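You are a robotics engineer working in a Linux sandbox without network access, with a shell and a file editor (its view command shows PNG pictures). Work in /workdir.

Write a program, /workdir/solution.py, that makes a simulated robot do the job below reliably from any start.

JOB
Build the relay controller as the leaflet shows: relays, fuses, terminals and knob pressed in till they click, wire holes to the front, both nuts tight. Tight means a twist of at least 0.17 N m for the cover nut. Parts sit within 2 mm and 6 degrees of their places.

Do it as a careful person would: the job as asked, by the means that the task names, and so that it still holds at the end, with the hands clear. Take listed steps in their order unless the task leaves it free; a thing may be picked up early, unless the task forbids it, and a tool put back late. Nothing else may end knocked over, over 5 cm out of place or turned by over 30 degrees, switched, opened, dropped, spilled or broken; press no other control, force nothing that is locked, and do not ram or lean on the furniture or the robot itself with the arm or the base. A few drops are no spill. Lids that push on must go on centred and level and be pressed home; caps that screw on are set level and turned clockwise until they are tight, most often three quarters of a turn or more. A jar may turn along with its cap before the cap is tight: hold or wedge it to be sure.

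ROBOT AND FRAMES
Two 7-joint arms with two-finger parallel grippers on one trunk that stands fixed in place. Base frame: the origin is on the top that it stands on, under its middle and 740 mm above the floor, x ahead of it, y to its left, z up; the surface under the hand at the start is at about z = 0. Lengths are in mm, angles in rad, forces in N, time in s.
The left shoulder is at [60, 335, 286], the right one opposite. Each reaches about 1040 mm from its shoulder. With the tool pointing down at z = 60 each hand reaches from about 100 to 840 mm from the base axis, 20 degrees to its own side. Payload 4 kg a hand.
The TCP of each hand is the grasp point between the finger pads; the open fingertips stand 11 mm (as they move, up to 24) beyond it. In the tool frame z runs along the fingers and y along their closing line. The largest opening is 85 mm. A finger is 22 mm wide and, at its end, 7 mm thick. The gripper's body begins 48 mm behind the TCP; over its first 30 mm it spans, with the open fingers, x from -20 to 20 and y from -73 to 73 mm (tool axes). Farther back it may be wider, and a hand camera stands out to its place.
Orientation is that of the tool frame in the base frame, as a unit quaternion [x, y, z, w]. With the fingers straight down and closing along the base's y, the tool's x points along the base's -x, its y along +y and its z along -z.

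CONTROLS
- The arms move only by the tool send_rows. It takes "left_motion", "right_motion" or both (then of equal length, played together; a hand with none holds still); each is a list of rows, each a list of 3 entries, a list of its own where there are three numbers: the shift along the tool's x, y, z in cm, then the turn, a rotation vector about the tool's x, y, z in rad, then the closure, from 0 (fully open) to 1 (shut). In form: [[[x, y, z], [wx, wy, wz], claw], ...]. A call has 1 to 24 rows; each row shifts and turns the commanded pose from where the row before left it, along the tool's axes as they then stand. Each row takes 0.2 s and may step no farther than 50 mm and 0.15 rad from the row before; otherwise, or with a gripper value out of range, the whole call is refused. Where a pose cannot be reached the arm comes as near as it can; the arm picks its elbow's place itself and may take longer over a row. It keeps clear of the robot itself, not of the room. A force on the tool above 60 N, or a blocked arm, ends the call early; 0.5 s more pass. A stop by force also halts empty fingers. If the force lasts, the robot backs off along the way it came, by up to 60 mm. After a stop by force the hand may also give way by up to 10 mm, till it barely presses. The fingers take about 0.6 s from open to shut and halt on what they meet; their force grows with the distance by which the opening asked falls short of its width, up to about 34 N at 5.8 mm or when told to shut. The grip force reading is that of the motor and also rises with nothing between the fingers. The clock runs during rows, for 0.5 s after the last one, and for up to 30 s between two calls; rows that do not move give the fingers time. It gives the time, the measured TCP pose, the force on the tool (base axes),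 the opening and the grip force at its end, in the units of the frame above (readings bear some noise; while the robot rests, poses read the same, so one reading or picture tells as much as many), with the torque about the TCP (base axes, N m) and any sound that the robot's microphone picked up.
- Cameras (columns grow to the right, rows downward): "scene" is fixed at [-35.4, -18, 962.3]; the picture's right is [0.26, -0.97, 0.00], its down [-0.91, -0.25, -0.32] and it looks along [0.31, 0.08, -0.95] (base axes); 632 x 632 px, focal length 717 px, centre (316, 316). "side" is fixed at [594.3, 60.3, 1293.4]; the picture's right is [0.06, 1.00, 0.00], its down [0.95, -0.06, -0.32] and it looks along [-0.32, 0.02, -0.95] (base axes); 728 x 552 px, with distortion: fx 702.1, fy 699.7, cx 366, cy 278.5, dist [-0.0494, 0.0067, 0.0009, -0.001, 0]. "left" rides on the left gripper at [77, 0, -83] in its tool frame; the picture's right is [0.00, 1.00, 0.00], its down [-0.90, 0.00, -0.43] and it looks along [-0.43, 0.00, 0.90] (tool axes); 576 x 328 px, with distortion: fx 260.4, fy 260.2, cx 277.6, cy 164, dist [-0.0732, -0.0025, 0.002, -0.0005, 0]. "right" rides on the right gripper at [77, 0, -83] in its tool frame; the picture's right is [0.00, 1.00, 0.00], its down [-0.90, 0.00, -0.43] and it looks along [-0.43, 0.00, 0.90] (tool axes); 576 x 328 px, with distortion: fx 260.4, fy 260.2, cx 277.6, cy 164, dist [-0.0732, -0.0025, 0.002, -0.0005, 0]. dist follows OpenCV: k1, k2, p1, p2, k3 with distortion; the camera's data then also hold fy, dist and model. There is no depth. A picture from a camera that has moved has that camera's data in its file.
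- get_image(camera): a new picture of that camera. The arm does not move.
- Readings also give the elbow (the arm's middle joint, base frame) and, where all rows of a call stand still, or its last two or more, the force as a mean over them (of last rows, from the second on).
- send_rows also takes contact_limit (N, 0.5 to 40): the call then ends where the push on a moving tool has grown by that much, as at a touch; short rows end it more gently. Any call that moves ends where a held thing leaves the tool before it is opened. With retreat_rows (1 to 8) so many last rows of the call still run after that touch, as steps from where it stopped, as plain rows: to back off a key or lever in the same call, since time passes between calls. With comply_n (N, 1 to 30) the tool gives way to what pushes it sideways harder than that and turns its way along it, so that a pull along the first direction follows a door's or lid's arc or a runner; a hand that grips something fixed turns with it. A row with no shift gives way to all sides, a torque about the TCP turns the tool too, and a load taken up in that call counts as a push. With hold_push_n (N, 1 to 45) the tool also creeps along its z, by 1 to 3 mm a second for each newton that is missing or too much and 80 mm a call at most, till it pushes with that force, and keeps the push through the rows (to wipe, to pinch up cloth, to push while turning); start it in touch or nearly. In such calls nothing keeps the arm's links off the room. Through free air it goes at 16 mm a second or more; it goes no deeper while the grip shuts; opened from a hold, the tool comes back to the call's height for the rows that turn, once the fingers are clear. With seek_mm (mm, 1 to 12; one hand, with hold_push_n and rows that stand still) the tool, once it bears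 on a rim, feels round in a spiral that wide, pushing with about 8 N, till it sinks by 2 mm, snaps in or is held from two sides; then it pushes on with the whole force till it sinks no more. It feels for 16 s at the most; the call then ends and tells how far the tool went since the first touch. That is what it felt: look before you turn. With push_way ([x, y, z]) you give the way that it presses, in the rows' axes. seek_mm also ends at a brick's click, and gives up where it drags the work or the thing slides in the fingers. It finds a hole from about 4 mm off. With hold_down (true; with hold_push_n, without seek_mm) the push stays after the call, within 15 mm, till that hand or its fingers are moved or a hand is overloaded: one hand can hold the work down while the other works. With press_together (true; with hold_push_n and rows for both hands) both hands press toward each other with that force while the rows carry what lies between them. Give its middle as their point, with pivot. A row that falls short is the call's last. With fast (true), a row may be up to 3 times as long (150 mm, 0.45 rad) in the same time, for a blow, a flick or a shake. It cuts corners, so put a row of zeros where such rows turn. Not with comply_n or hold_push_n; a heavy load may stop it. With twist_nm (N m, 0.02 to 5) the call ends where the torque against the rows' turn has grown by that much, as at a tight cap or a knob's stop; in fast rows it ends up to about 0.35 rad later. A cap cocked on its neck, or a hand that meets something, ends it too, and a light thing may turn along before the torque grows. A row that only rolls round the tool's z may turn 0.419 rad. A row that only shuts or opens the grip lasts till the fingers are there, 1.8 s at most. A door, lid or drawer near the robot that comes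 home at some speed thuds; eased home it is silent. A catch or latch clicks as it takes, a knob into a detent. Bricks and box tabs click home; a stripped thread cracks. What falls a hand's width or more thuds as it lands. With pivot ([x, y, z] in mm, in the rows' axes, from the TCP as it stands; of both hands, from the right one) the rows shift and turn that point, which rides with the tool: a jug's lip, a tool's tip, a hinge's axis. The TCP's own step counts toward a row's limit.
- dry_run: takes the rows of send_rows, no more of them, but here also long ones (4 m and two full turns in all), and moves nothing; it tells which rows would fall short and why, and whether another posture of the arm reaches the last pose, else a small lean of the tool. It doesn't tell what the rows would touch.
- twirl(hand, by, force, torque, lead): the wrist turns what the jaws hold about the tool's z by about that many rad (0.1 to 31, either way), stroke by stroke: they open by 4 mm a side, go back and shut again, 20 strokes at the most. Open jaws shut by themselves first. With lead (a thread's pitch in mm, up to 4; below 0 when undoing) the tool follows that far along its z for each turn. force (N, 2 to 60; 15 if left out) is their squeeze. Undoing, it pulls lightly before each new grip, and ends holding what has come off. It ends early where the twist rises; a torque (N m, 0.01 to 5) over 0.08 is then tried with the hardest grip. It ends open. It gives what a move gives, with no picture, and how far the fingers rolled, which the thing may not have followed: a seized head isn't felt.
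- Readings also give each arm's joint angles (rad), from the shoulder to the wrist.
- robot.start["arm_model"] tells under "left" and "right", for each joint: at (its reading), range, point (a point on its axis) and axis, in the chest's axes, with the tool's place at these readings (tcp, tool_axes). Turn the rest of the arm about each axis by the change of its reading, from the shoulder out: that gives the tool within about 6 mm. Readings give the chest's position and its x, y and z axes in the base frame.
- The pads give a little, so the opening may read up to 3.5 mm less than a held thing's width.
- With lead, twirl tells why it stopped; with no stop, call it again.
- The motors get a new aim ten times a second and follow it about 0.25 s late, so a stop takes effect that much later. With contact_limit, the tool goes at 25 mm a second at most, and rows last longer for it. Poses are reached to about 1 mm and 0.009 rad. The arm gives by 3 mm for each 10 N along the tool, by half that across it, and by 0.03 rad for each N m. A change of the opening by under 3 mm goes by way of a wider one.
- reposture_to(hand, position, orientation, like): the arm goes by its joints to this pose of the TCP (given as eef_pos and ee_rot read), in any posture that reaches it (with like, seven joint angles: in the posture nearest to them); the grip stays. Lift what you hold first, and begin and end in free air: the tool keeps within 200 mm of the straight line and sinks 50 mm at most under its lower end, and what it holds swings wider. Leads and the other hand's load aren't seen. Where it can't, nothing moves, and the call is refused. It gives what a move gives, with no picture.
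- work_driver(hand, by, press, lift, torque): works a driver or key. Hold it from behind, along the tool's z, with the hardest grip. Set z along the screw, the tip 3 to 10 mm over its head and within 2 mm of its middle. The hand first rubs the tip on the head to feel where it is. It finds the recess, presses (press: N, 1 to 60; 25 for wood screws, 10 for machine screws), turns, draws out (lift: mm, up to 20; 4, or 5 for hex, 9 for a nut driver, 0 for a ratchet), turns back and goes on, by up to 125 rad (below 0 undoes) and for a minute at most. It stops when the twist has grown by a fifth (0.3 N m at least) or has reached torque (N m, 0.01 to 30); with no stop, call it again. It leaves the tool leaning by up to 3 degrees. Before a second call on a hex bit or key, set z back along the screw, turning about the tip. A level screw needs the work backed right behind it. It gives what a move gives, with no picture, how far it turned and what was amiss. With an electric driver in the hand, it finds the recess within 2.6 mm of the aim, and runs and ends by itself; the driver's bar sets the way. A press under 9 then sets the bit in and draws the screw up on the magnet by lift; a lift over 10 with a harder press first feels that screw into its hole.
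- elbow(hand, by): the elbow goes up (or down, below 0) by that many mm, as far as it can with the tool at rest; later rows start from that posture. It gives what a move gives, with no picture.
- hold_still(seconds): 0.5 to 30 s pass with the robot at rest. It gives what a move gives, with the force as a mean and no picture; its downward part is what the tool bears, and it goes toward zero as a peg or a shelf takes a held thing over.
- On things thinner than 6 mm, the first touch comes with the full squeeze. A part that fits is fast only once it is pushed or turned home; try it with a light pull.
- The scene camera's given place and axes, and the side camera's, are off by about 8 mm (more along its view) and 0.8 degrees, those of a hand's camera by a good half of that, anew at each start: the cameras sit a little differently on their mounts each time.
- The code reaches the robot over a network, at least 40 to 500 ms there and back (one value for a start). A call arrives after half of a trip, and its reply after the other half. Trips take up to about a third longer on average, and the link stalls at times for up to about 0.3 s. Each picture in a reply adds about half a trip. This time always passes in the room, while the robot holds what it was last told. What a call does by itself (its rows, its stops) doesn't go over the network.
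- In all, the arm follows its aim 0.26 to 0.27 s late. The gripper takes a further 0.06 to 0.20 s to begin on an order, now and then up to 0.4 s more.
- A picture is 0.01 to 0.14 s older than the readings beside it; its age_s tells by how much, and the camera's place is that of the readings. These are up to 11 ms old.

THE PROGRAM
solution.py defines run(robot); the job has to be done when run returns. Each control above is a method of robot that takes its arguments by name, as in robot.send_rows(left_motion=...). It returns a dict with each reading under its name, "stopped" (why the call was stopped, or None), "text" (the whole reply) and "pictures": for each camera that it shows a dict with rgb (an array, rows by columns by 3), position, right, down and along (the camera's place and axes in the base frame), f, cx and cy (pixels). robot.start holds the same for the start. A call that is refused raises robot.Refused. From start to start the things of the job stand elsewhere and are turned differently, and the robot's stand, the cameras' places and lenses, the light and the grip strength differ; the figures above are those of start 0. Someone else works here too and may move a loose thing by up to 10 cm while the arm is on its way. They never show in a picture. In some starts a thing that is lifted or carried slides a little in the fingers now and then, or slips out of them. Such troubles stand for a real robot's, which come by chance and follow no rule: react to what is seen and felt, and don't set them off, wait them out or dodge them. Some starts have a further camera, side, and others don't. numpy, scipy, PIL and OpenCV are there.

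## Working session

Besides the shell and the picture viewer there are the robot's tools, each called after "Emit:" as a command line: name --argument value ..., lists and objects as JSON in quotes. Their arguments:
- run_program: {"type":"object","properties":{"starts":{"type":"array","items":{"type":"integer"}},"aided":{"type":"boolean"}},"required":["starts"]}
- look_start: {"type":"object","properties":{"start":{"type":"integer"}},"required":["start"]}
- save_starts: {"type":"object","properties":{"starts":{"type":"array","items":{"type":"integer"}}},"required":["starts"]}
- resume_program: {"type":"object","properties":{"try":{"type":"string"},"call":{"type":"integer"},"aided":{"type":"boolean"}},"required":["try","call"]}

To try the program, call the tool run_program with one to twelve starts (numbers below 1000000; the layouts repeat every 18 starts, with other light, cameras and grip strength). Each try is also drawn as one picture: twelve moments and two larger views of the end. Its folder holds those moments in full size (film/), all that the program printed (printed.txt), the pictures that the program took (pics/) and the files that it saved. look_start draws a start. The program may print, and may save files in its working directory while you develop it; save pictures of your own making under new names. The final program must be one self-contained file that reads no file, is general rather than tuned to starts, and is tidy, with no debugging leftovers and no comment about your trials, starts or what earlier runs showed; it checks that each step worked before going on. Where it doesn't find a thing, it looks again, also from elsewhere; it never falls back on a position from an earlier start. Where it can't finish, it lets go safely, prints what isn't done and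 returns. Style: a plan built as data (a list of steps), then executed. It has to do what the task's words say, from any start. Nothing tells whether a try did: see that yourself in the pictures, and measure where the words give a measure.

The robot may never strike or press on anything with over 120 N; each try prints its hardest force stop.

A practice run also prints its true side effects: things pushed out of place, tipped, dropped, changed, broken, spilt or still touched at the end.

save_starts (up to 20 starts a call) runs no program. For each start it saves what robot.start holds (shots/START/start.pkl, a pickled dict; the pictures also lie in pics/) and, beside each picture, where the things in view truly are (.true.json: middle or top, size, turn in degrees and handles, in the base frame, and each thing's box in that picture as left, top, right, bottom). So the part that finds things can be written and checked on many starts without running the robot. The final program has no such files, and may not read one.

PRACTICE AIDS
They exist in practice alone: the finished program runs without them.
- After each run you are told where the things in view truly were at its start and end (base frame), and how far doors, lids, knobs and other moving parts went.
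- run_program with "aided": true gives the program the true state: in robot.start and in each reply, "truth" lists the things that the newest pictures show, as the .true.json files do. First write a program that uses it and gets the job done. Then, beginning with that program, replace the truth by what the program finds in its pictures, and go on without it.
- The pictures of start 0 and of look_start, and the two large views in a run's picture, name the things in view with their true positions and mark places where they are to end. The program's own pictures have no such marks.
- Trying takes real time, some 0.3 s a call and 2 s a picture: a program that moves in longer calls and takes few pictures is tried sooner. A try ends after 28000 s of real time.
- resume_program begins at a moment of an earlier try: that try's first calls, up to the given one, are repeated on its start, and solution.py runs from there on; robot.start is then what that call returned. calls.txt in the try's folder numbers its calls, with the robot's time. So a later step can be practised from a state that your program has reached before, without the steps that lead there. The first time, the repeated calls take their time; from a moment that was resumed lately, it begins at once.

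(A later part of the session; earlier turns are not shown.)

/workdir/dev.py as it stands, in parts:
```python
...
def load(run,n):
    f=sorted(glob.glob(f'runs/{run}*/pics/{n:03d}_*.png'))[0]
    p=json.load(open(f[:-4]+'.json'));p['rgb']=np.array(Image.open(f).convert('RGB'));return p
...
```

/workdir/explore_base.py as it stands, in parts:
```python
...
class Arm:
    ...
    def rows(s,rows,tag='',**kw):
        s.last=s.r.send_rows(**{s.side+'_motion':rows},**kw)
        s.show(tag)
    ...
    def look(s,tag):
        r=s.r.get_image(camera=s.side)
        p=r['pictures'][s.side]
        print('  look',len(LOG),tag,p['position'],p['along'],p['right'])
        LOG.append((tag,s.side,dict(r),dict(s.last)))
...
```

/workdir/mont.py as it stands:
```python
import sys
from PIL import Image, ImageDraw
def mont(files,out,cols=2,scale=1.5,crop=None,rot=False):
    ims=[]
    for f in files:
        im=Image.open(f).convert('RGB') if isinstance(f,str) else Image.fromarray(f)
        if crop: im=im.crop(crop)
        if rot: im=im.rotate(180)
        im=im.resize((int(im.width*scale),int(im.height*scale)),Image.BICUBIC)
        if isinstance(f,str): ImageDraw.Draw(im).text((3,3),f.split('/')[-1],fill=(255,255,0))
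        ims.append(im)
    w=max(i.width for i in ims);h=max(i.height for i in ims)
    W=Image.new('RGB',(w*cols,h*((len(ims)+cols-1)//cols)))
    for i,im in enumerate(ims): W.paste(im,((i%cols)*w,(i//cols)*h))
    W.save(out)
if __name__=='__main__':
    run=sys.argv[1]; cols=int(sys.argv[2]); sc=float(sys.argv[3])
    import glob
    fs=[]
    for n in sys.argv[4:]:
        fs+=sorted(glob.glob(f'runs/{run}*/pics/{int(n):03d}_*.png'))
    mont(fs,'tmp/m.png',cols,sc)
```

```bash
cd /workdir; sed 's/\["right joints allow.*//' runs/004_start15/printed.txt | head -48 | cut -c1-170; grep -c reach runs/004_start15/printed.txt; python3 - <<'E'
from dev import *
from mont import mont
L=pickle.load(open('runs/004_start15/log.pkl','rb'))
g=lambda i:L[i][2]['pictures'][L[i][1]]['rgb']
print([(i,l[0]) for i,l in enumerate(L)])
mont([g(i) for i in (30,32,34,36,37,39)],'tmp/m.png',2,2.4,crop=(110,20,450,300))
mont([g(i) for i in (14,15,17,18,19,20)],'tmp/m1.png',2,1.5)
E
```

```text
l go [350. 330. 330.] -> [349.7, 329.7, 329.9] [0.0, 1.0, -0.001, 0.0] F [-0.3, -0.4, -0.2] w 85.4 0.1 None t 3.4 [] ["left joints allow a turn about the tool's z of"]
r go [330. -30. 200.] -> [329.7, -30.2, 199.3] [0.001, 1.0, -0.002, 0.001] F [-0.1, 0.0, 0.3] w 85.4 0.0 None t 6.0 [] 
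  look 0 m [253. -31. 282.] [ 0.431  0.    -0.902] [-0.  1.  0.]
r zero -> [329.6, -30.1, 199.3] [0.0, 1.0, 0.0, 0.001] F [-0.4, 0.2, 0.0] w 85.4 0.0 None t 7.2 [] 
  look 1 m [253.1 -31.4 282.1] [ 0.431  0.001 -0.902] [-0.001  1.     0.001]
r zero -> [329.5, -30.1, 199.3] [0.0, 1.0, 0.0, 0.001] F [-0.8, 0.1, 0.6] w 85.4 0.1 None t 8.9 [] 
  look 2 m [253.1 -31.4 282.1] [ 0.431  0.001 -0.902] [-0.001  1.     0.001]
r dx 0.03 -> [329.5, -30.1, 199.3] [0.0, 1.0, 0.0, 0.001] F [-0.6, -0.3, -1.1] w 85.4 0.0 None t 10.2 [] 
  look 3 m [253.1 -31.4 282.1] [ 0.431  0.001 -0.902] [-0.001  1.     0.001]
r dx 0.03 -> [329.5, -30.1, 199.3] [0.0, 1.0, 0.0, 0.001] F [0.1, 0.5, 0.0] w 85.4 0.0 None t 11.5 [] 
  look 4 m [253.1 -31.4 282.1] [ 0.431  0.001 -0.902] [-0.001  1.     0.001]
r dx 0.03 -> [329.6, -30.1, 200.3] [0.0, 1.0, 0.0, 0.001] F [-0.4, -0.2, 0.7] w 85.4 0.1 None t 12.7 [] 
  look 5 m [253.5 -31.3 282.7] [ 0.431  0.002 -0.902] [-0.001  1.     0.002]
r dx -0.03 -> [329.6, -30.1, 200.3] [0.0, 1.0, 0.0, 0.001] F [-0.2, -0.3, 0.7] w 85.4 0.1 None t 14.0 [] 
  look 6 m [253.5 -31.3 282.7] [ 0.431  0.002 -0.902] [-0.001  1.     0.002]
r dx -0.03 -> [329.6, -30.1, 200.3] [0.0, 1.0, 0.0, 0.001] F [0.2, 0.4, -0.5] w 85.4 0.0 None t 15.3 [] 
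  look 7 m [253.5 -31.3 282.7] [ 0.431  0.002 -0.902] [-0.001  1.     0.002]
r dx 0.1 -> [328.9, -29.9, 200.4] [0.0, 1.0, 0.0, 0.001] F [-0.7, -0.7, -1.1] w 85.4 0.2 None t 16.6 [] 
  look 8 m [252.2 -31.2 283. ] [ 0.431  0.002 -0.902] [-0.001  1.     0.001]
r dx -0.1 -> [330.0, -30.2, 200.4] [0.0, 1.0, 0.0, 0.001] F [-0.2, -0.9, 0.4] w 85.4 0.1 None t 17.8 [] 
  look 9 m [253.8 -31.3 283. ] [ 0.431  0.002 -0.902] [-0.     1.     0.002]
r dr 0.003 -> [330.0, -30.1, 200.4] [0.0, 1.0, 0.0, 0.001] F [0.6, -0.8, 0.1] w 85.4 0.1 None t 19.1 [] 
  look 10 m [253.7 -31.3 283.1] [ 0.431  0.002 -0.902] [-0.001  1.     0.002]
r dr 0.003 -> [330.0, -30.1, 200.3] [0.005, 1.0, 0.0, 0.001] F [-0.4, 0.6, 0.2] w 85.4 0.1 None t 20.5 [] 
  look 11 m [253.7 -30.6 283. ] [ 0.431 -0.002 -0.902] [0.008 1.    0.002]
r dr 0.003 -> [330.0, -30.1, 200.4] [0.004, 1.0, 0.0, 0.001] F [0.8, 0.4, -0.3] w 85.4 0.1 None t 21.8 [] 
  look 12 m [253.7 -30.6 283. ] [ 0.431 -0.002 -0.902] [0.008 1.    0.002]
r dr -0.009 -> [330.0, -30.2, 200.4] [0.0, 1.0, 0.0, 0.001] F [-0.5, 0.3, -0.1] w 85.4 0.0 None t 23.0 [] 
  look 13 m [253.5 -31.3 282.9] [ 0.431  0.002 -0.902] [-0.001  1.     0.001]
r grip 0.25 -> [330.0, -30.1, 200.3] [0.0, 1.0, 0.0, 0.001] F [1.1, -0.3, -0.1] w 63.7 0.1 None t 24.5 [] 
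  look 14 grip [253.5 -31.3 282.8] [ 0.431  0.002 -0.902] [-0.001  1.     0.001]
r grip 0.50 -> [330.0, -30.1, 200.3] [0.0, 1.0, 0.0, 0.001] F [-0.4, 0.6, -0.1] w 41.9 0.2 None t 26.2 [] 
  look 15 grip [253.5 -31.3 282.8] [ 0.431  0.002 -0.902] [-0.001  1.     0.001]
r grip 0.60 -> [330.0, -30.1, 200.3] [0.0, 1.0, 0.0, 0.001] F [-0.7, -0.3, 0.0] w 34.1 0.0 None t 27.7 [] 
  look 16 grip [253.5 -31.3 282.8] [ 0.431  0.002 -0.902] [-0.001  1.     0.001]
r grip 0.70 -> [330.0, -30.1, 200.3] [0.0, 1.0, 0.0, 0.001] F [0.2, 0.0, -0.8] w 25.2 0.0 None t 29.2 [] 
  look 17 grip [253.5 -31.3 282.8] [ 0.431  0.002 -0.902] [-0.001  1.     0.001]
r grip 0.80 -> [330.0, -30.1, 200.3] [0.0, 1.0, 0.0, 0.001] F [0.0, -0.6, 0.1] w 17.5 0.1 None t 30.9 [] 
  look 18 grip [253.5 -31.3 282.8] [ 0.431  0.002 -0.902] [-0.001  1.     0.001]
r grip 0.90 -> [330.0, -30.1, 200.3] [0.0, 1.0, 0.0, 0.001] F [-0.8, 0.3, 0.0] w 8.3 0.0 None t 32.3 [] 
  look 19 grip [253.5 -31.3 282.8] [ 0.431  0.002 -0.902] [-0.001  1.     0.001]
r grip 1.00 -> [330.0, -30.1, 200.3] [0.0, 1.0, 0.0, 0.001] F [0.1, -0.5, -0.7] w 0.1 29.6 None t 33.8 [] 
  look 20 grip [253.5 -31.3 282.8] [ 0.431  0.002 -0.902] [-0.001  1.     0.001]
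r grip 0.70 -> [330.0, -30.1, 200.3] [0.0, 1.0, 0.0, 0.001] F [-0.3, 0.5, 0.1] w 25.9 0.1 None t 35.3 [] 
  look 21 grip [253.5 -31.3 282.8] [ 0.431  0.002 -0.902] [-0.001  1.     0.001]
r grip 0.00 -> [330.0, -30.1, 200.3] [0.0, 1.0, 0.0, 0.001] F [0.5, 0.4, -0.3] w 85.0 0.0 None t 37.0 [] 
  look 22 grip [253.5 -31.3 282.8] [ 0.431  0.002 -0.902] [-0.001  1.     0.001]
r go [312.4  -30.   127.66] -> [311.9, -29.4, 126.5] [0.0, 1.0, -0.001, 0.0] F [0.3, -0.3, -0.8] w 85.0 0.1 None t 38.5 [] 
2
[(0, 'm'), (1, 'm'), (2, 'm'), (3, 'm'), (4, 'm'), (5, 'm'), (6, 'm'), (7, 'm'), (8, 'm'), (9, 'm'), (10, 'm'), (11, 'm'), (12, 'm'), (13, 'm'), (14, 'grip'), (15, 'grip'), (16, 'grip'), (17, 'grip'), (18, 'grip'), (19, 'grip'), (20, 'grip'), (21, 'grip'), (22, 'grip'), (23, 'plate'), (24, 'plate'), (25, 'plate'), (26, 'plate'), (27, 'plate'), (28, 'plate'), (29, 'plate'), (30, 'board'), (31, 'board'), (32, 'board'), (33, 'board'), (34, 'board'), (35, 'board'), (36, 'board'), (37, 'board'), (38, 'board'), (39, 'board'), (40, 'pad'), (41, 'pad'), (42, 'pad'), (43, 'pad'), (44, 'pad'), (45, 'pad'), (46, 'cover'), (47, 'cover'), (48, 'cover'), (49, 'cover'), (50, 'cover'), (51, 'cover')]
```

View /workdir/tmp/m.png

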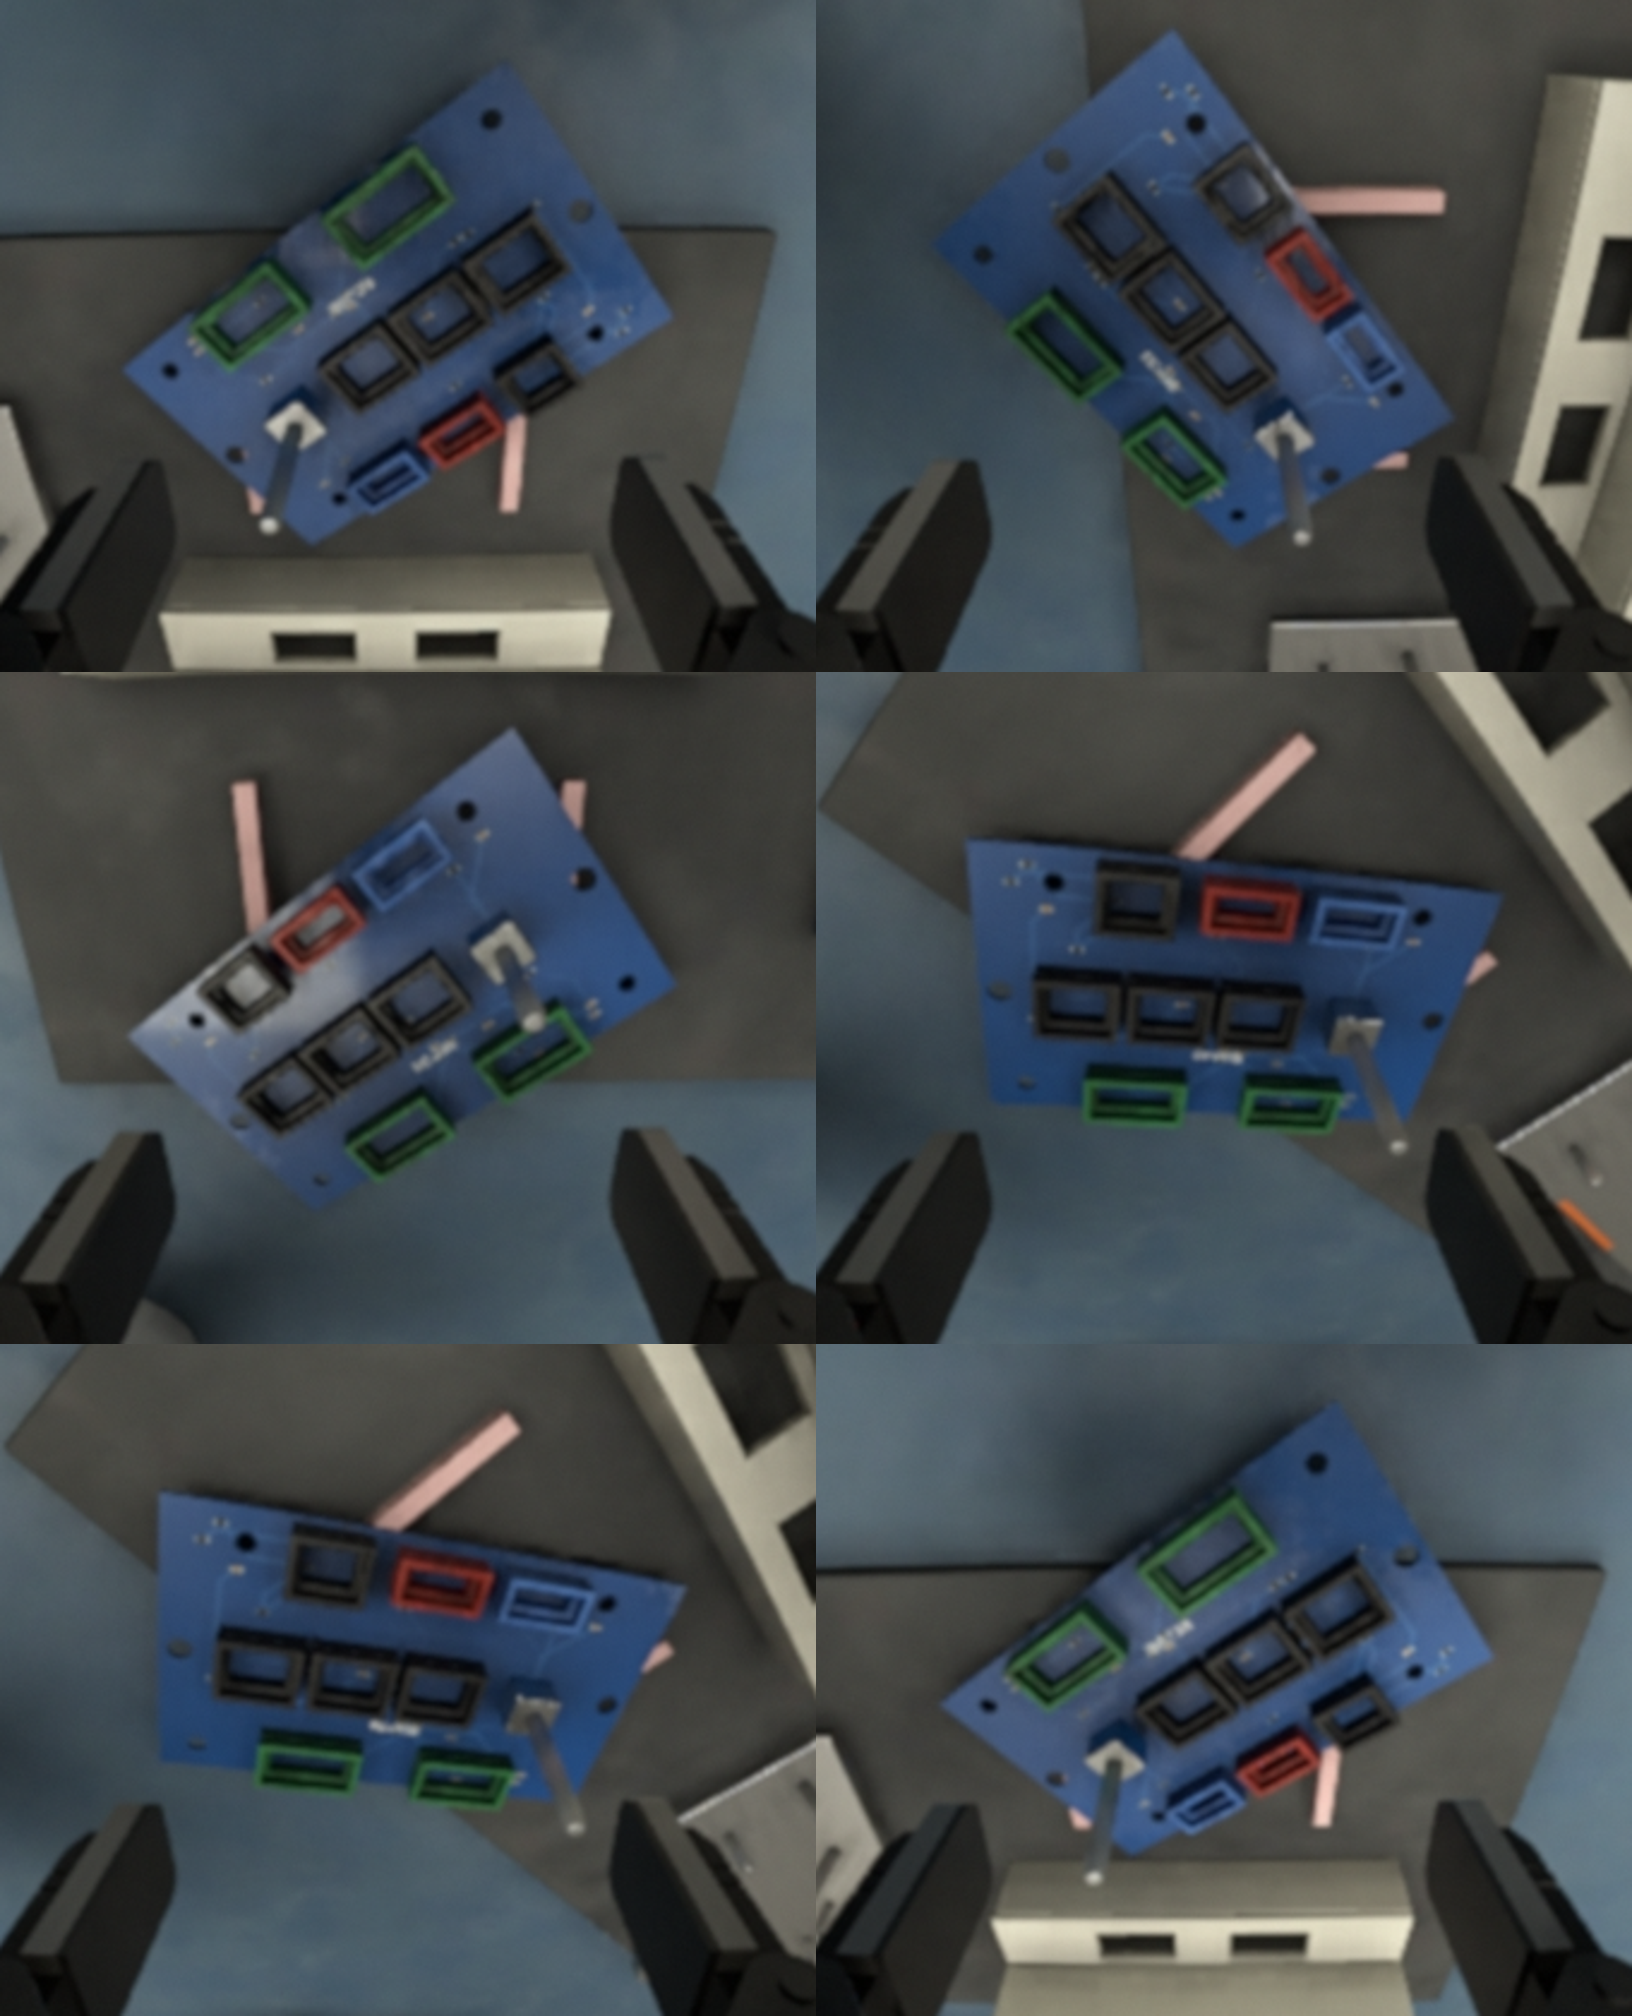

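View /workdir/tmp/m1.png

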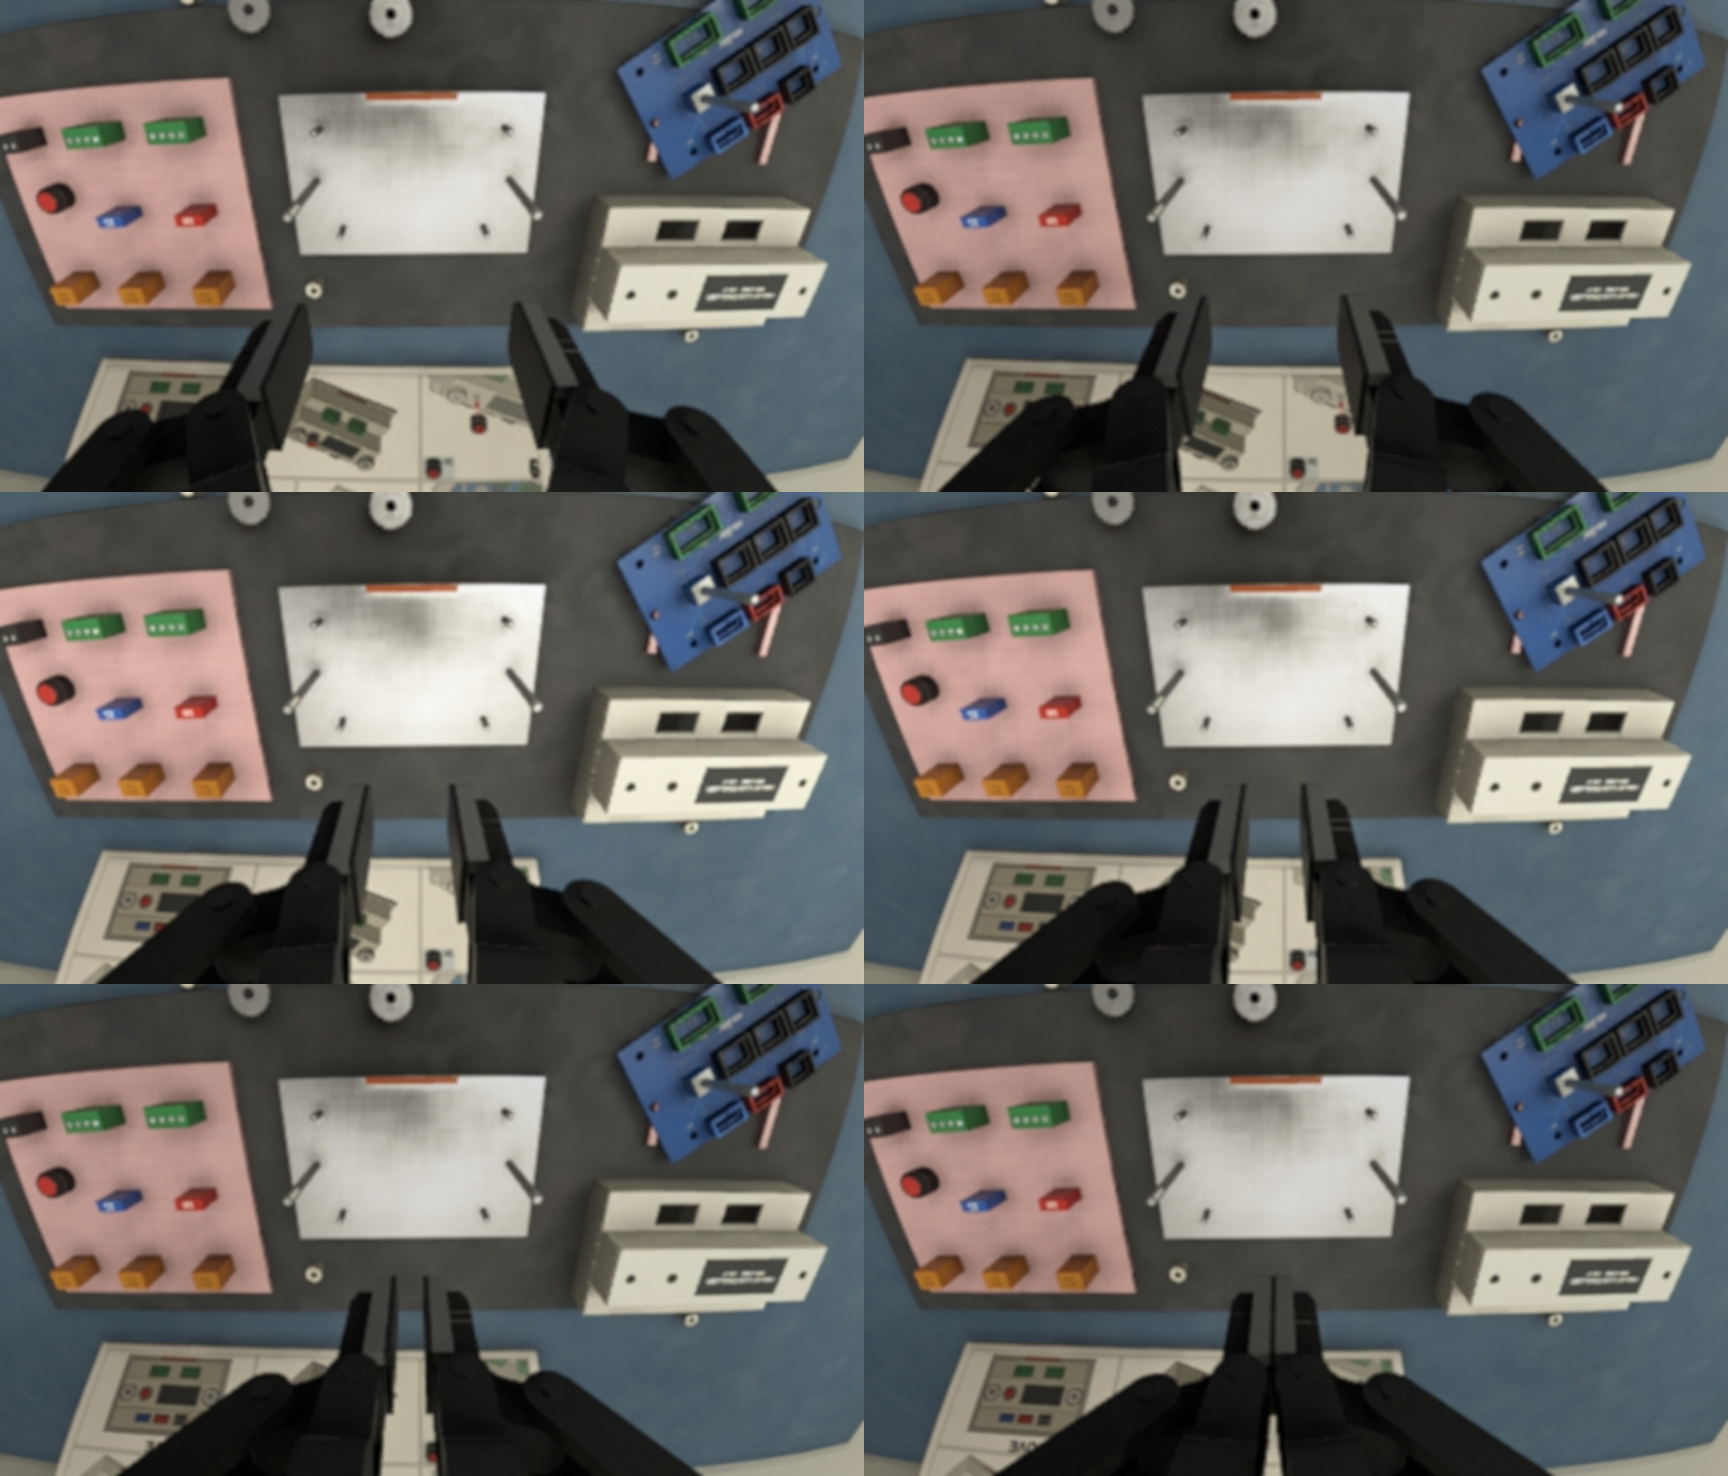

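```bash
cd /workdir; python3 - <<'E'
import re,numpy as np
np.set_printoptions(precision=1,suppress=True)
cs={'l':0,'r':0}
for l in open('runs/004_start15/printed.txt'):
    m=re.match(r'(\w) go \[(.*?)\] -> \[(.*?)\]',l)
    if m:
        e=np.array(eval(m[3]))-np.array(m[2].split(),float);cs[m[1]]=cs[m[1]]+e
        print(m[1],e,cs[m[1]],'reach' in l)
E
mkdir -p src; cat > src/v0.py <<'E'
import cv2
import numpy as np
from scipy.spatial.transform import Rotation
X,Y,Z=np.eye(3)
def turn(v): return Rotation.from_rotvec(v).as_matrix()
def frame(p=(0,0,0),R=np.eye(3)):
    T=np.eye(4);T[:3,:3]=R;T[:3,3]=p;return T
def apply(T,P): return P@T[:3,:3].T+T[:3,3]
inv=np.linalg.inv
def unit(v): return v/np.maximum(np.linalg.norm(v,axis=-1,keepdims=True),1e-9)
class Shape:
    def __init__(s,step=2.0):
        s.step=step;s.rows=[];s.boxes=[];s.rods=[]
    def line(s,a,b,na,nb,flat=False):
        a,b=np.array(a,float),np.array(b,float);L=np.linalg.norm(b-a)
        n=max(1,int((L-2.13)/s.step))
        for t in (1.0+(np.arange(n)+.5)/n*(L-2))/L:
            s.rows.append([*(a+t*(b-a)),*((b-a)/L),*na,*nb,flat])
    def box(s,x,y,dx,dy,z0,z1,foot=True):
        s.boxes.append([[x-dx/2,y-dy/2,z0],[x+dx/2,y+dy/2,z1]])
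        c=np.array([x,y,0.])
        for n,h,t,w in((X,dx,Y,dy),(-X,dx,Y,dy),(Y,dy,X,dx),(-Y,dy,X,dx)):
            m=c+n*h/2
            s.line(m-t*w/2+z1*Z,m+t*w/2+z1*Z,Z,n)
            if foot: s.line(m-t*w/2+z0*Z,m+t*w/2+z0*Z,-Z,n)
        if z1-z0>5:
          for a in(1,-1):
            for b in(1,-1):
                m=c+a*X*dx/2+b*Y*dy/2;s.line(m+z0*Z,m+z1*Z,a*X,b*Y)
    def patch(s,x,y,dx,dy,z):
        c=np.array([x,y,z])
        for n,h,t,w in((X,dx,Y,dy),(-X,dx,Y,dy),(Y,dy,X,dx),(-Y,dy,X,dx)):
            m=c+n*h/2;s.line(m-t*w/2,m+t*w/2,Z,n,True)
    def ring(s,x,y,r,z,up=Z,flat=True,n=16):
        for a in np.arange(n)*2*np.pi/n:
            o=np.array([np.cos(a),np.sin(a),0]);s.rows.append([*(np.array([x,y,z])+r*o),*np.cross(Z,o),*up,*o,flat])
    def rod(s,x,y,r,z0,z1,n=16):
        s.rods.append([x,y,r,z0,z1]);s.ring(x,y,r,z1,Z,False,n);s.ring(x,y,r,z0,-Z,False,n)
    def points(s,eye):
        A=np.array(s.rows,float);ex=[A]
        for x,y,r,z0,z1 in s.rods:
            d=eye[:2]-[x,y];a=np.arctan2(d[1],d[0]);h=np.arccos(min(1,r/np.linalg.norm(d)))
            n=max(1,int((z1-z0-1.13)/s.step))
            for b in(a+h,a-h):
                o=np.array([np.cos(b),np.sin(b),0])
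                ex.append([[x+r*o[0],y+r*o[1],z,0,0,1,np.cos(a),np.sin(a),0,*o,1] for z in z0+(np.arange(n)+.5)/n*(z1-z0)])
        return np.vstack(ex)
    def hides(s,eye,P):
        D=eye-P;L=np.linalg.norm(D,axis=1,keepdims=True);D=D/L;hid=np.zeros(len(P),bool)
        if s.boxes:
            B=np.array(s.boxes);iD=1/np.where(abs(D)<1e-9,1e-9,D)
            a=(B[:,None,0]+.05-P)*iD;b=(B[:,None,1]-.05-P)*iD
            lo=np.minimum(a,b).max(2);hi=np.maximum(a,b).min(2)
            hid|=((hi>np.maximum(lo,0)+.1)).any(0)
        for x,y,r,z0,z1 in s.rods:
            o=P[:,:2]-[x,y];a=(D[:,:2]**2).sum(1)+1e-12;b=(o*D[:,:2]).sum(1);c=(o*o).sum(1)-(r-.05)**2
            q=np.sqrt(np.maximum(b*b-a*c,0));za=(z0+.05-P[:,2])/D[:,2];zb=(z1-.05-P[:,2])/D[:,2]
            hid|=np.minimum((-b+q)/a,np.maximum(za,zb))>np.maximum(np.maximum((-b-q)/a,np.minimum(za,zb)),0)+.1
        return hid
class View:
    def __init__(s,p,width=85):
        s.rgb=p['rgb'];s.img=cv2.GaussianBlur(s.rgb.astype(np.float32),(0,0),.6)
        u,_,v=np.linalg.svd(np.array([p['right'],p['down'],p['along']],float).T)
        s.given=frame(p['position'],u@v);s.fix=np.eye(4)
        s.f=np.array([p['f'],p.get('fy',p['f'])]);s.pp=np.array([p['cx'],p['cy']],float);s.d=np.array(p.get('dist',[0]*5),float)
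        s.free=np.ones(s.rgb.shape[:2],np.uint8);s.free[:3]=0;s.free[-3:]=0;s.free[:,:3]=0;s.free[:,-3:]=0
        cv2.fillPoly(s.free,[np.array([[158,204],[190,204],[192,250],[165,328],[0,328],[0,310],[30,280],[95,268]]),np.array([[358,204],[392,204],[460,268],[520,280],[560,328],[385,328],[358,250]])],0)
    @property
    def pose(s): return s.given@s.fix
    def proj(s,P):
        T=s.pose;q=(P-T[:3,3])@T[:3,:3]
        x=q[...,0]/q[...,2];y=q[...,1]/q[...,2]
        k1,k2,p1,p2,k3=s.d;r=np.minimum(x*x+y*y,3);g=1+r*(k1+r*(k2+r*k3))
        return np.stack([x*g+2*p1*x*y+p2*(r+2*x*x),y*g+p1*(r+2*y*y)+2*p2*x*y],-1)*s.f+s.pp
def measure(v,sh,T,reach):
    eye=apply(inv(T),v.pose[:3,3]);A=sh.points(eye);P=A[:,:3];d=unit(eye-P)
    fa=(d*A[:,6:9]).sum(1);fb=(d*A[:,9:12]).sum(1);flat=A[:,12]>0
    ok=np.where(flat,fa>.15,(np.maximum(fa,fb)>.15)&((np.minimum(fa,fb)<.0)|(np.minimum(fa,fb)>.2)))&~sh.hides(eye,P)
    W=apply(T,P);uv=v.proj(W);h,w=v.free.shape
    ij=np.clip(np.round(uv),0,[w-1,h-1]).astype(int);ok&=v.free[ij[:,1],ij[:,0]]>0
    idx=np.flatnonzero(ok)
    if not len(idx): return idx,np.zeros((0,2)),np.zeros((0,2)),np.zeros(0)
    A=A[idx];W=W[idx];uv=uv[idx]
    t=unit(v.proj(W+.1*A[:,3:6]@T[:3,:3].T)-uv);n=t[:,::-1]*[1,-1]
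    o=np.arange(-reach-1,reach+1.01,.5)
    G=(uv[:,None]+n[:,None]*o[None,:,None]).astype(np.float32)
    prof=sum(cv2.remap(v.img,G[...,0]+np.float32(k*t[:,:1]),G[...,1]+np.float32(k*t[:,1:]),cv2.INTER_CUBIC) for k in(-.7,.7))/2
    m=np.linalg.norm(prof[:,2:]-prof[:,:-2],axis=2);o=o[1:-1]
    pk=(m[:,1:-1]>=m[:,2:])&(m[:,1:-1]>m[:,:-2])
    sc=pk*m[:,1:-1]*np.exp(-.5*(o[1:-1]/(.7*reach))**2)
    k=sc.argmax(1)+1;i=np.arange(len(k));a,b,c=m[i,k-1],m[i,k],m[i,k+1]
    off=o[k]+.25*(a-c)/np.minimum(a-2*b+c,-1e-6)
    wt=np.where(sc.max(1)>0,np.clip((b-4)/20,0,1),0);off=np.where(wt>0,off,0)
    return idx,uv+n*off[:,None],n,wt
def draw(v,items,scale=3):
    im=cv2.resize(v.rgb,None,fx=scale,fy=scale,interpolation=cv2.INTER_CUBIC)
    for sh,T in items:
        idx,q,n,w=measure(v,sh,T,2)
        uv=v.proj(apply(T,sh.points(apply(inv(T),v.pose[:3,3]))[idx,:3]))
        for p in uv: cv2.circle(im,tuple(np.round(((p+.5)*scale-.5)*16).astype(int).tolist()),14,(255,255,0),-1,cv2.LINE_AA,4)
    return im
E
cat > survey_dims.py <<'E'
import sys;sys.path.insert(0,'src')
from v0 import *
import pickle
from mont import mont
np.set_printoptions(precision=2,suppress=True,linewidth=170)
def views(run):
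    L=pickle.load(open(f'runs/{run}/log.pkl','rb'))
    V=[]
    for tag,side,r,last in L:
        v=View(r['pictures'][side]);v.side=side;v.tag=tag;v.last=last;V.append(v)
    return V
def bundle(bodies,V,reaches,fixes,free_cam=True,prior=None,verbose=True):
    """bodies: dict(name=[builder,dims,T,viewidx,dofmask,freedims])"""
    for reach in reaches:
        cols={};N=0
        for sd in fixes: cols[sd]=N;N+=6
        cols['pp']=N;N+=2
        for nm,b in bodies.items(): cols[nm]=N;N+=6+len(b[5])
        H=np.zeros((N,N));g=np.zeros(N);res=[]
        for nm,(bld,dims,T,vi,mask,fd) in bodies.items():
            sh=bld(dims);shs=[bld({**dims,k:dims[k]+1e-3}) for k in fd]
            for i in vi:
                v=V[i];v.fix=fixes[v.side]
                idx,q,n,w=measure(v,sh,T,reach)
                if not len(idx): continue
                C=v.pose;eye=apply(inv(T),C[:3,3]);A=sh.points(eye);P=apply(T,A[idx,:3]);uv=v.proj(P)
                r=((uv-q)*n).sum(1)
                G=np.stack([((v.proj(P+.01*e)-uv)*n).sum(1)/.01 for e in np.eye(3)],1)
                J=np.zeros((len(r),N));c=cols[v.side]
                J[:,c:c+3]=-np.cross(P-C[:3,3],G)@C[:3,:3];J[:,c+3:c+6]=-G@C[:3,:3]
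                J[:,cols['pp']:cols['pp']+2]=n
                c=cols[nm];J[:,c:c+3]=np.cross(P-T[:3,3],G);J[:,c+3:c+6]=G;J[:,c:c+6]*=mask
                for k,s2 in enumerate(shs):
                    A2=s2.points(eye)
                    if len(A2)==len(A): J[:,c+6+k]=(((A2[idx,:3]-A[idx,:3])@T[:3,:3].T)*G).sum(1)/1e-3
                s=max(.3,reach/4);w=w/(1+(r/s)**2)
                H+=J.T@(J*w[:,None]);g+=J.T@(w*r);res.append((nm,i,np.median(abs(r[w>.02])) if (w>.02).any() else -1))
        H+=np.eye(N)*1e-2
        c=cols['pp'];H[c,c]+=1e9;H[c+1,c+1]+=1e9
        if not free_cam:
            for sd in fixes: c=cols[sd];H[c:c+6,c:c+6]+=np.eye(6)*1e14
        d=-np.linalg.solve(H,g)
        for sd in fixes: c=cols[sd];fixes[sd]=fixes[sd]@frame(d[c+3:c+6],turn(d[c:c+3]))
        for nm,b in bodies.items():
            c=cols[nm];b[2]=frame(b[2][:3,3]+d[c+3:c+6],turn(d[c:c+3])@b[2][:3,:3])
            for k,key in enumerate(b[5]): b[1][key]+=d[c+6+k]
    if verbose:
        for sd in fixes: print(sd,fixes[sd][:3,3],Rotation.from_matrix(fixes[sd][:3,:3]).as_rotvec(degrees=True))
        for nm,b in bodies.items():
            print(nm,b[2][:3,3],Rotation.from_matrix(b[2][:3,:3]).as_rotvec(degrees=True),{k:round(float(b[1][k]),2) for k in b[5]})
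            print('    res',' '.join('%d:%.2f'%(i,r) for n_,i,r in res if n_==nm))
    for v in V: v.fix=fixes.get(v.side,np.eye(4))
def plate(d):
    s=Shape();s.box(0,0,d['L'],d['W'],-d['t'],0)
    for a in(1,-1):
        s.rod(d['fx'],a*d['fy'],d['pr'],0,d['ph']);s.rod(d['bx'],a*d['by'],d['pr'],0,d['ph']);s.rod(d['sx'],a*d['sy'],d['sr'],0,d['sh'])
    s.line((d['stx'],-d['sty'],0),(d['stx'],d['sty'],0),Z,X,True)
    for a in(1,-1): s.line((-60,a*d['sty'],0),(d['stx'],a*d['sty'],0),Z,a*Y,True)
    return s
def pad(d):
    s=Shape();s.box(0,0,d['L'],d['W'],-d['t'],0)
    for y in(60,0,-60): s.box(60,y,d['rx'],d['ry'],0,d['rh'])
    for y in(60,0): s.box(0,y,d['fx'],d['fy'],0,d['fh']);s.box(-60,y,d['gx'],d['gy'],0,d['gh'])
    s.box(-60,-60,d['gx'],d['sy'],0,d['gh']);s.rod(0,-60,d['kr'],0,d['kh']);s.ring(0,-60,d['cr'],d['ch'])
    return s
FLAT=np.array([0,0,1,1,1,1.]);ALL=np.ones(6)
if __name__=='__main__':
    V=views('004_start15')
    pd=dict(L=120,W=180,t=4,fx=-37,fy=62,bx=37,by=53,pr=2,ph=16,sx=0,sy=68,sr=2.5,sh=68,stx=-55,sty=30)
    qd=dict(L=180,W=186,t=6,rx=16,ry=20,rh=29,fx=9,fy=20,fh=25,gx=14,gy=28,gh=26,sy=17,kr=10,kh=16,cr=8,ch=16.5)
    B={'plate':[plate,pd,frame((330,-30,12)),[0]+list(range(23,30)),FLAT,[]],'pad':[pad,qd,frame((350,-245,14)),list(range(40,46))+[0],FLAT,[]]}
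    fx={'right':np.eye(4)}
    bundle(B,V,[8,8,6,5,4,3],fx)
    B['plate'][5]=list(pd);B['pad'][5]=list(qd)
    bundle(B,V,[5,5,4,4,3,3,3,2,2,2,2,2,2],fx)
    mont([draw(V[i],[(b[0](b[1]),b[2]) for b in B.values()])[60:860,300:1400] for i in(23,25,40,43)],'tmp/m.png',2,.85)
    pickle.dump((fx,{k:(b[1],b[2]) for k,b in B.items()}),open('tmp/b15.pkl','wb'))
E
time python3 survey_dims.py
```

```text
l [-0.3 -0.3 -0.1] [-0.3 -0.3 -0.1] False
r [-0.3 -0.2 -0.7] [-0.3 -0.2 -0.7] False
r [-0.5  0.6 -1.2] [-0.8  0.4 -1.9] False
r [ 0.3 -0.1  0.9] [-0.5  0.3 -0.9] False
r [ 0.7 -0.6  0.1] [ 0.2 -0.3 -0.8] False
r [-0.3 -0.1  0.1] [-0.1 -0.5 -0.6] False
r [-0.1  0.2  0.2] [-0.2 -0.3 -0.4] False
r [-0.6  0.2 -0.5] [-0.8 -0.1 -0.9] False
r [-0.  -0.8  0.6] [-0.8 -0.9 -0.2] False
r [-0.5  0.3 -1.7] [-1.3 -0.6 -1.9] False
r [1.  0.6 1.7] [-0.3 -0.1 -0.2] False
r [ 0.5 -0.3 -0.8] [ 0.2 -0.4 -0.9] False
r [-1.1 -0.1 -0.1] [-0.9 -0.5 -1. ] False
r [0.6 0.3 0.2] [-0.3 -0.2 -0.8] False
r [ 1.  -0.6  0.1] [ 0.7 -0.8 -0.7] False
r [-11.4  -7.8   2.6] [-10.6  -8.5   1.9] True
r [ 25.7 -12.6   5.7] [ 15.1 -21.1   7.6] True
r [-0.4 -0.   1.5] [ 14.8 -21.2   9.1] False
r [ 0.7  0.1 -1.3] [ 15.5 -21.1   7.8] False
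r [-1.5 -0.2  1. ] [ 14.  -21.3   8.8] False
r [ 0.4 -0.2  0.4] [ 14.4 -21.5   9.3] False
r [-0.6  0.8 -0.7] [ 13.8 -20.7   8.6] False
r [ 1.1 -0.6  0.7] [ 14.8 -21.2   9.3] False
r [ 0.2 -0.1 -0.1] [ 15.1 -21.3   9.2] False
r [-0.5  0.2  0. ] [ 14.6 -21.    9.2] False
r [0.1 0.1 0.1] [ 14.6 -20.9   9.3] False
r [-0.3 -0.5  0.2] [ 14.3 -21.4   9.5] False
l [-0.6  1.2 -0.4] [-0.9  0.9 -0.5] False
l [ 0.2 -1.1  1.4] [-0.7 -0.2  0.9] False
l [ 1.2  0.9 -1.1] [ 0.4  0.7 -0.1] False
l [-0.1 -0.4  0.6] [0.4 0.2 0.5] False
l [-0.3 -0.1  0.1] [0.1 0.1 0.6] False
l [ 1.1 -0.5 -0.8] [ 1.1 -0.4 -0.2] False
right [ 1.63  0.78 -1.8 ] [-0.09  0.23  0.32]
plate [330.53 -30.93  13.87] [0.   0.   0.11] {}
    res 0:0.77 23:0.96 24:0.65 25:0.66 26:0.86 27:0.83 28:0.58 29:0.64
pad [ 350.2  -245.66   15.61] [0.   0.   0.24] {}
    res 40:0.69 41:0.57 42:0.47 43:0.67 44:0.88 45:0.60 0:0.53
right [ 2.2  -0.02 -0.54] [-0.25  0.1   0.42]
plate [330.42 -30.83  15.06] [0.   0.   0.08] {'L': 117.47, 'W': 175.61, 't': 0.74, 'fx': -36.08, 'fy': 62.17, 'bx': 36.08, 'by': 52.21, 'pr': 2.21, 'ph': 13.45, 'sx': 0.01, 'sy': 68.15, 'sr': 2.63, 'sh': 68.59, 'stx': -54.28, 'sty': 29.82}
    res 0:0.21 23:0.25 24:0.27 25:0.23 26:0.24 27:0.28 28:0.22 29:0.22
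pad [ 350.41 -245.74   14.09] [0.   0.   0.09] {'L': 180.22, 'W': 190.19, 't': 1.47, 'rx': 15.29, 'ry': 19.34, 'rh': 28.15, 'fx': 8.3, 'fy': 19.3, 'fh': 24.44, 'gx': 13.62, 'gy': 27.27, 'gh': 25.33, 'sy': 15.59, 'kr': 8.13, 'kh': 17.95, 'cr': 7.91, 'ch': 18.14}
    res 40:0.20 41:0.20 42:0.21 43:0.22 44:0.26 45:0.28 0:0.30
real	0m22.912s
user	0m30.257s
sys	0m2.141s
```

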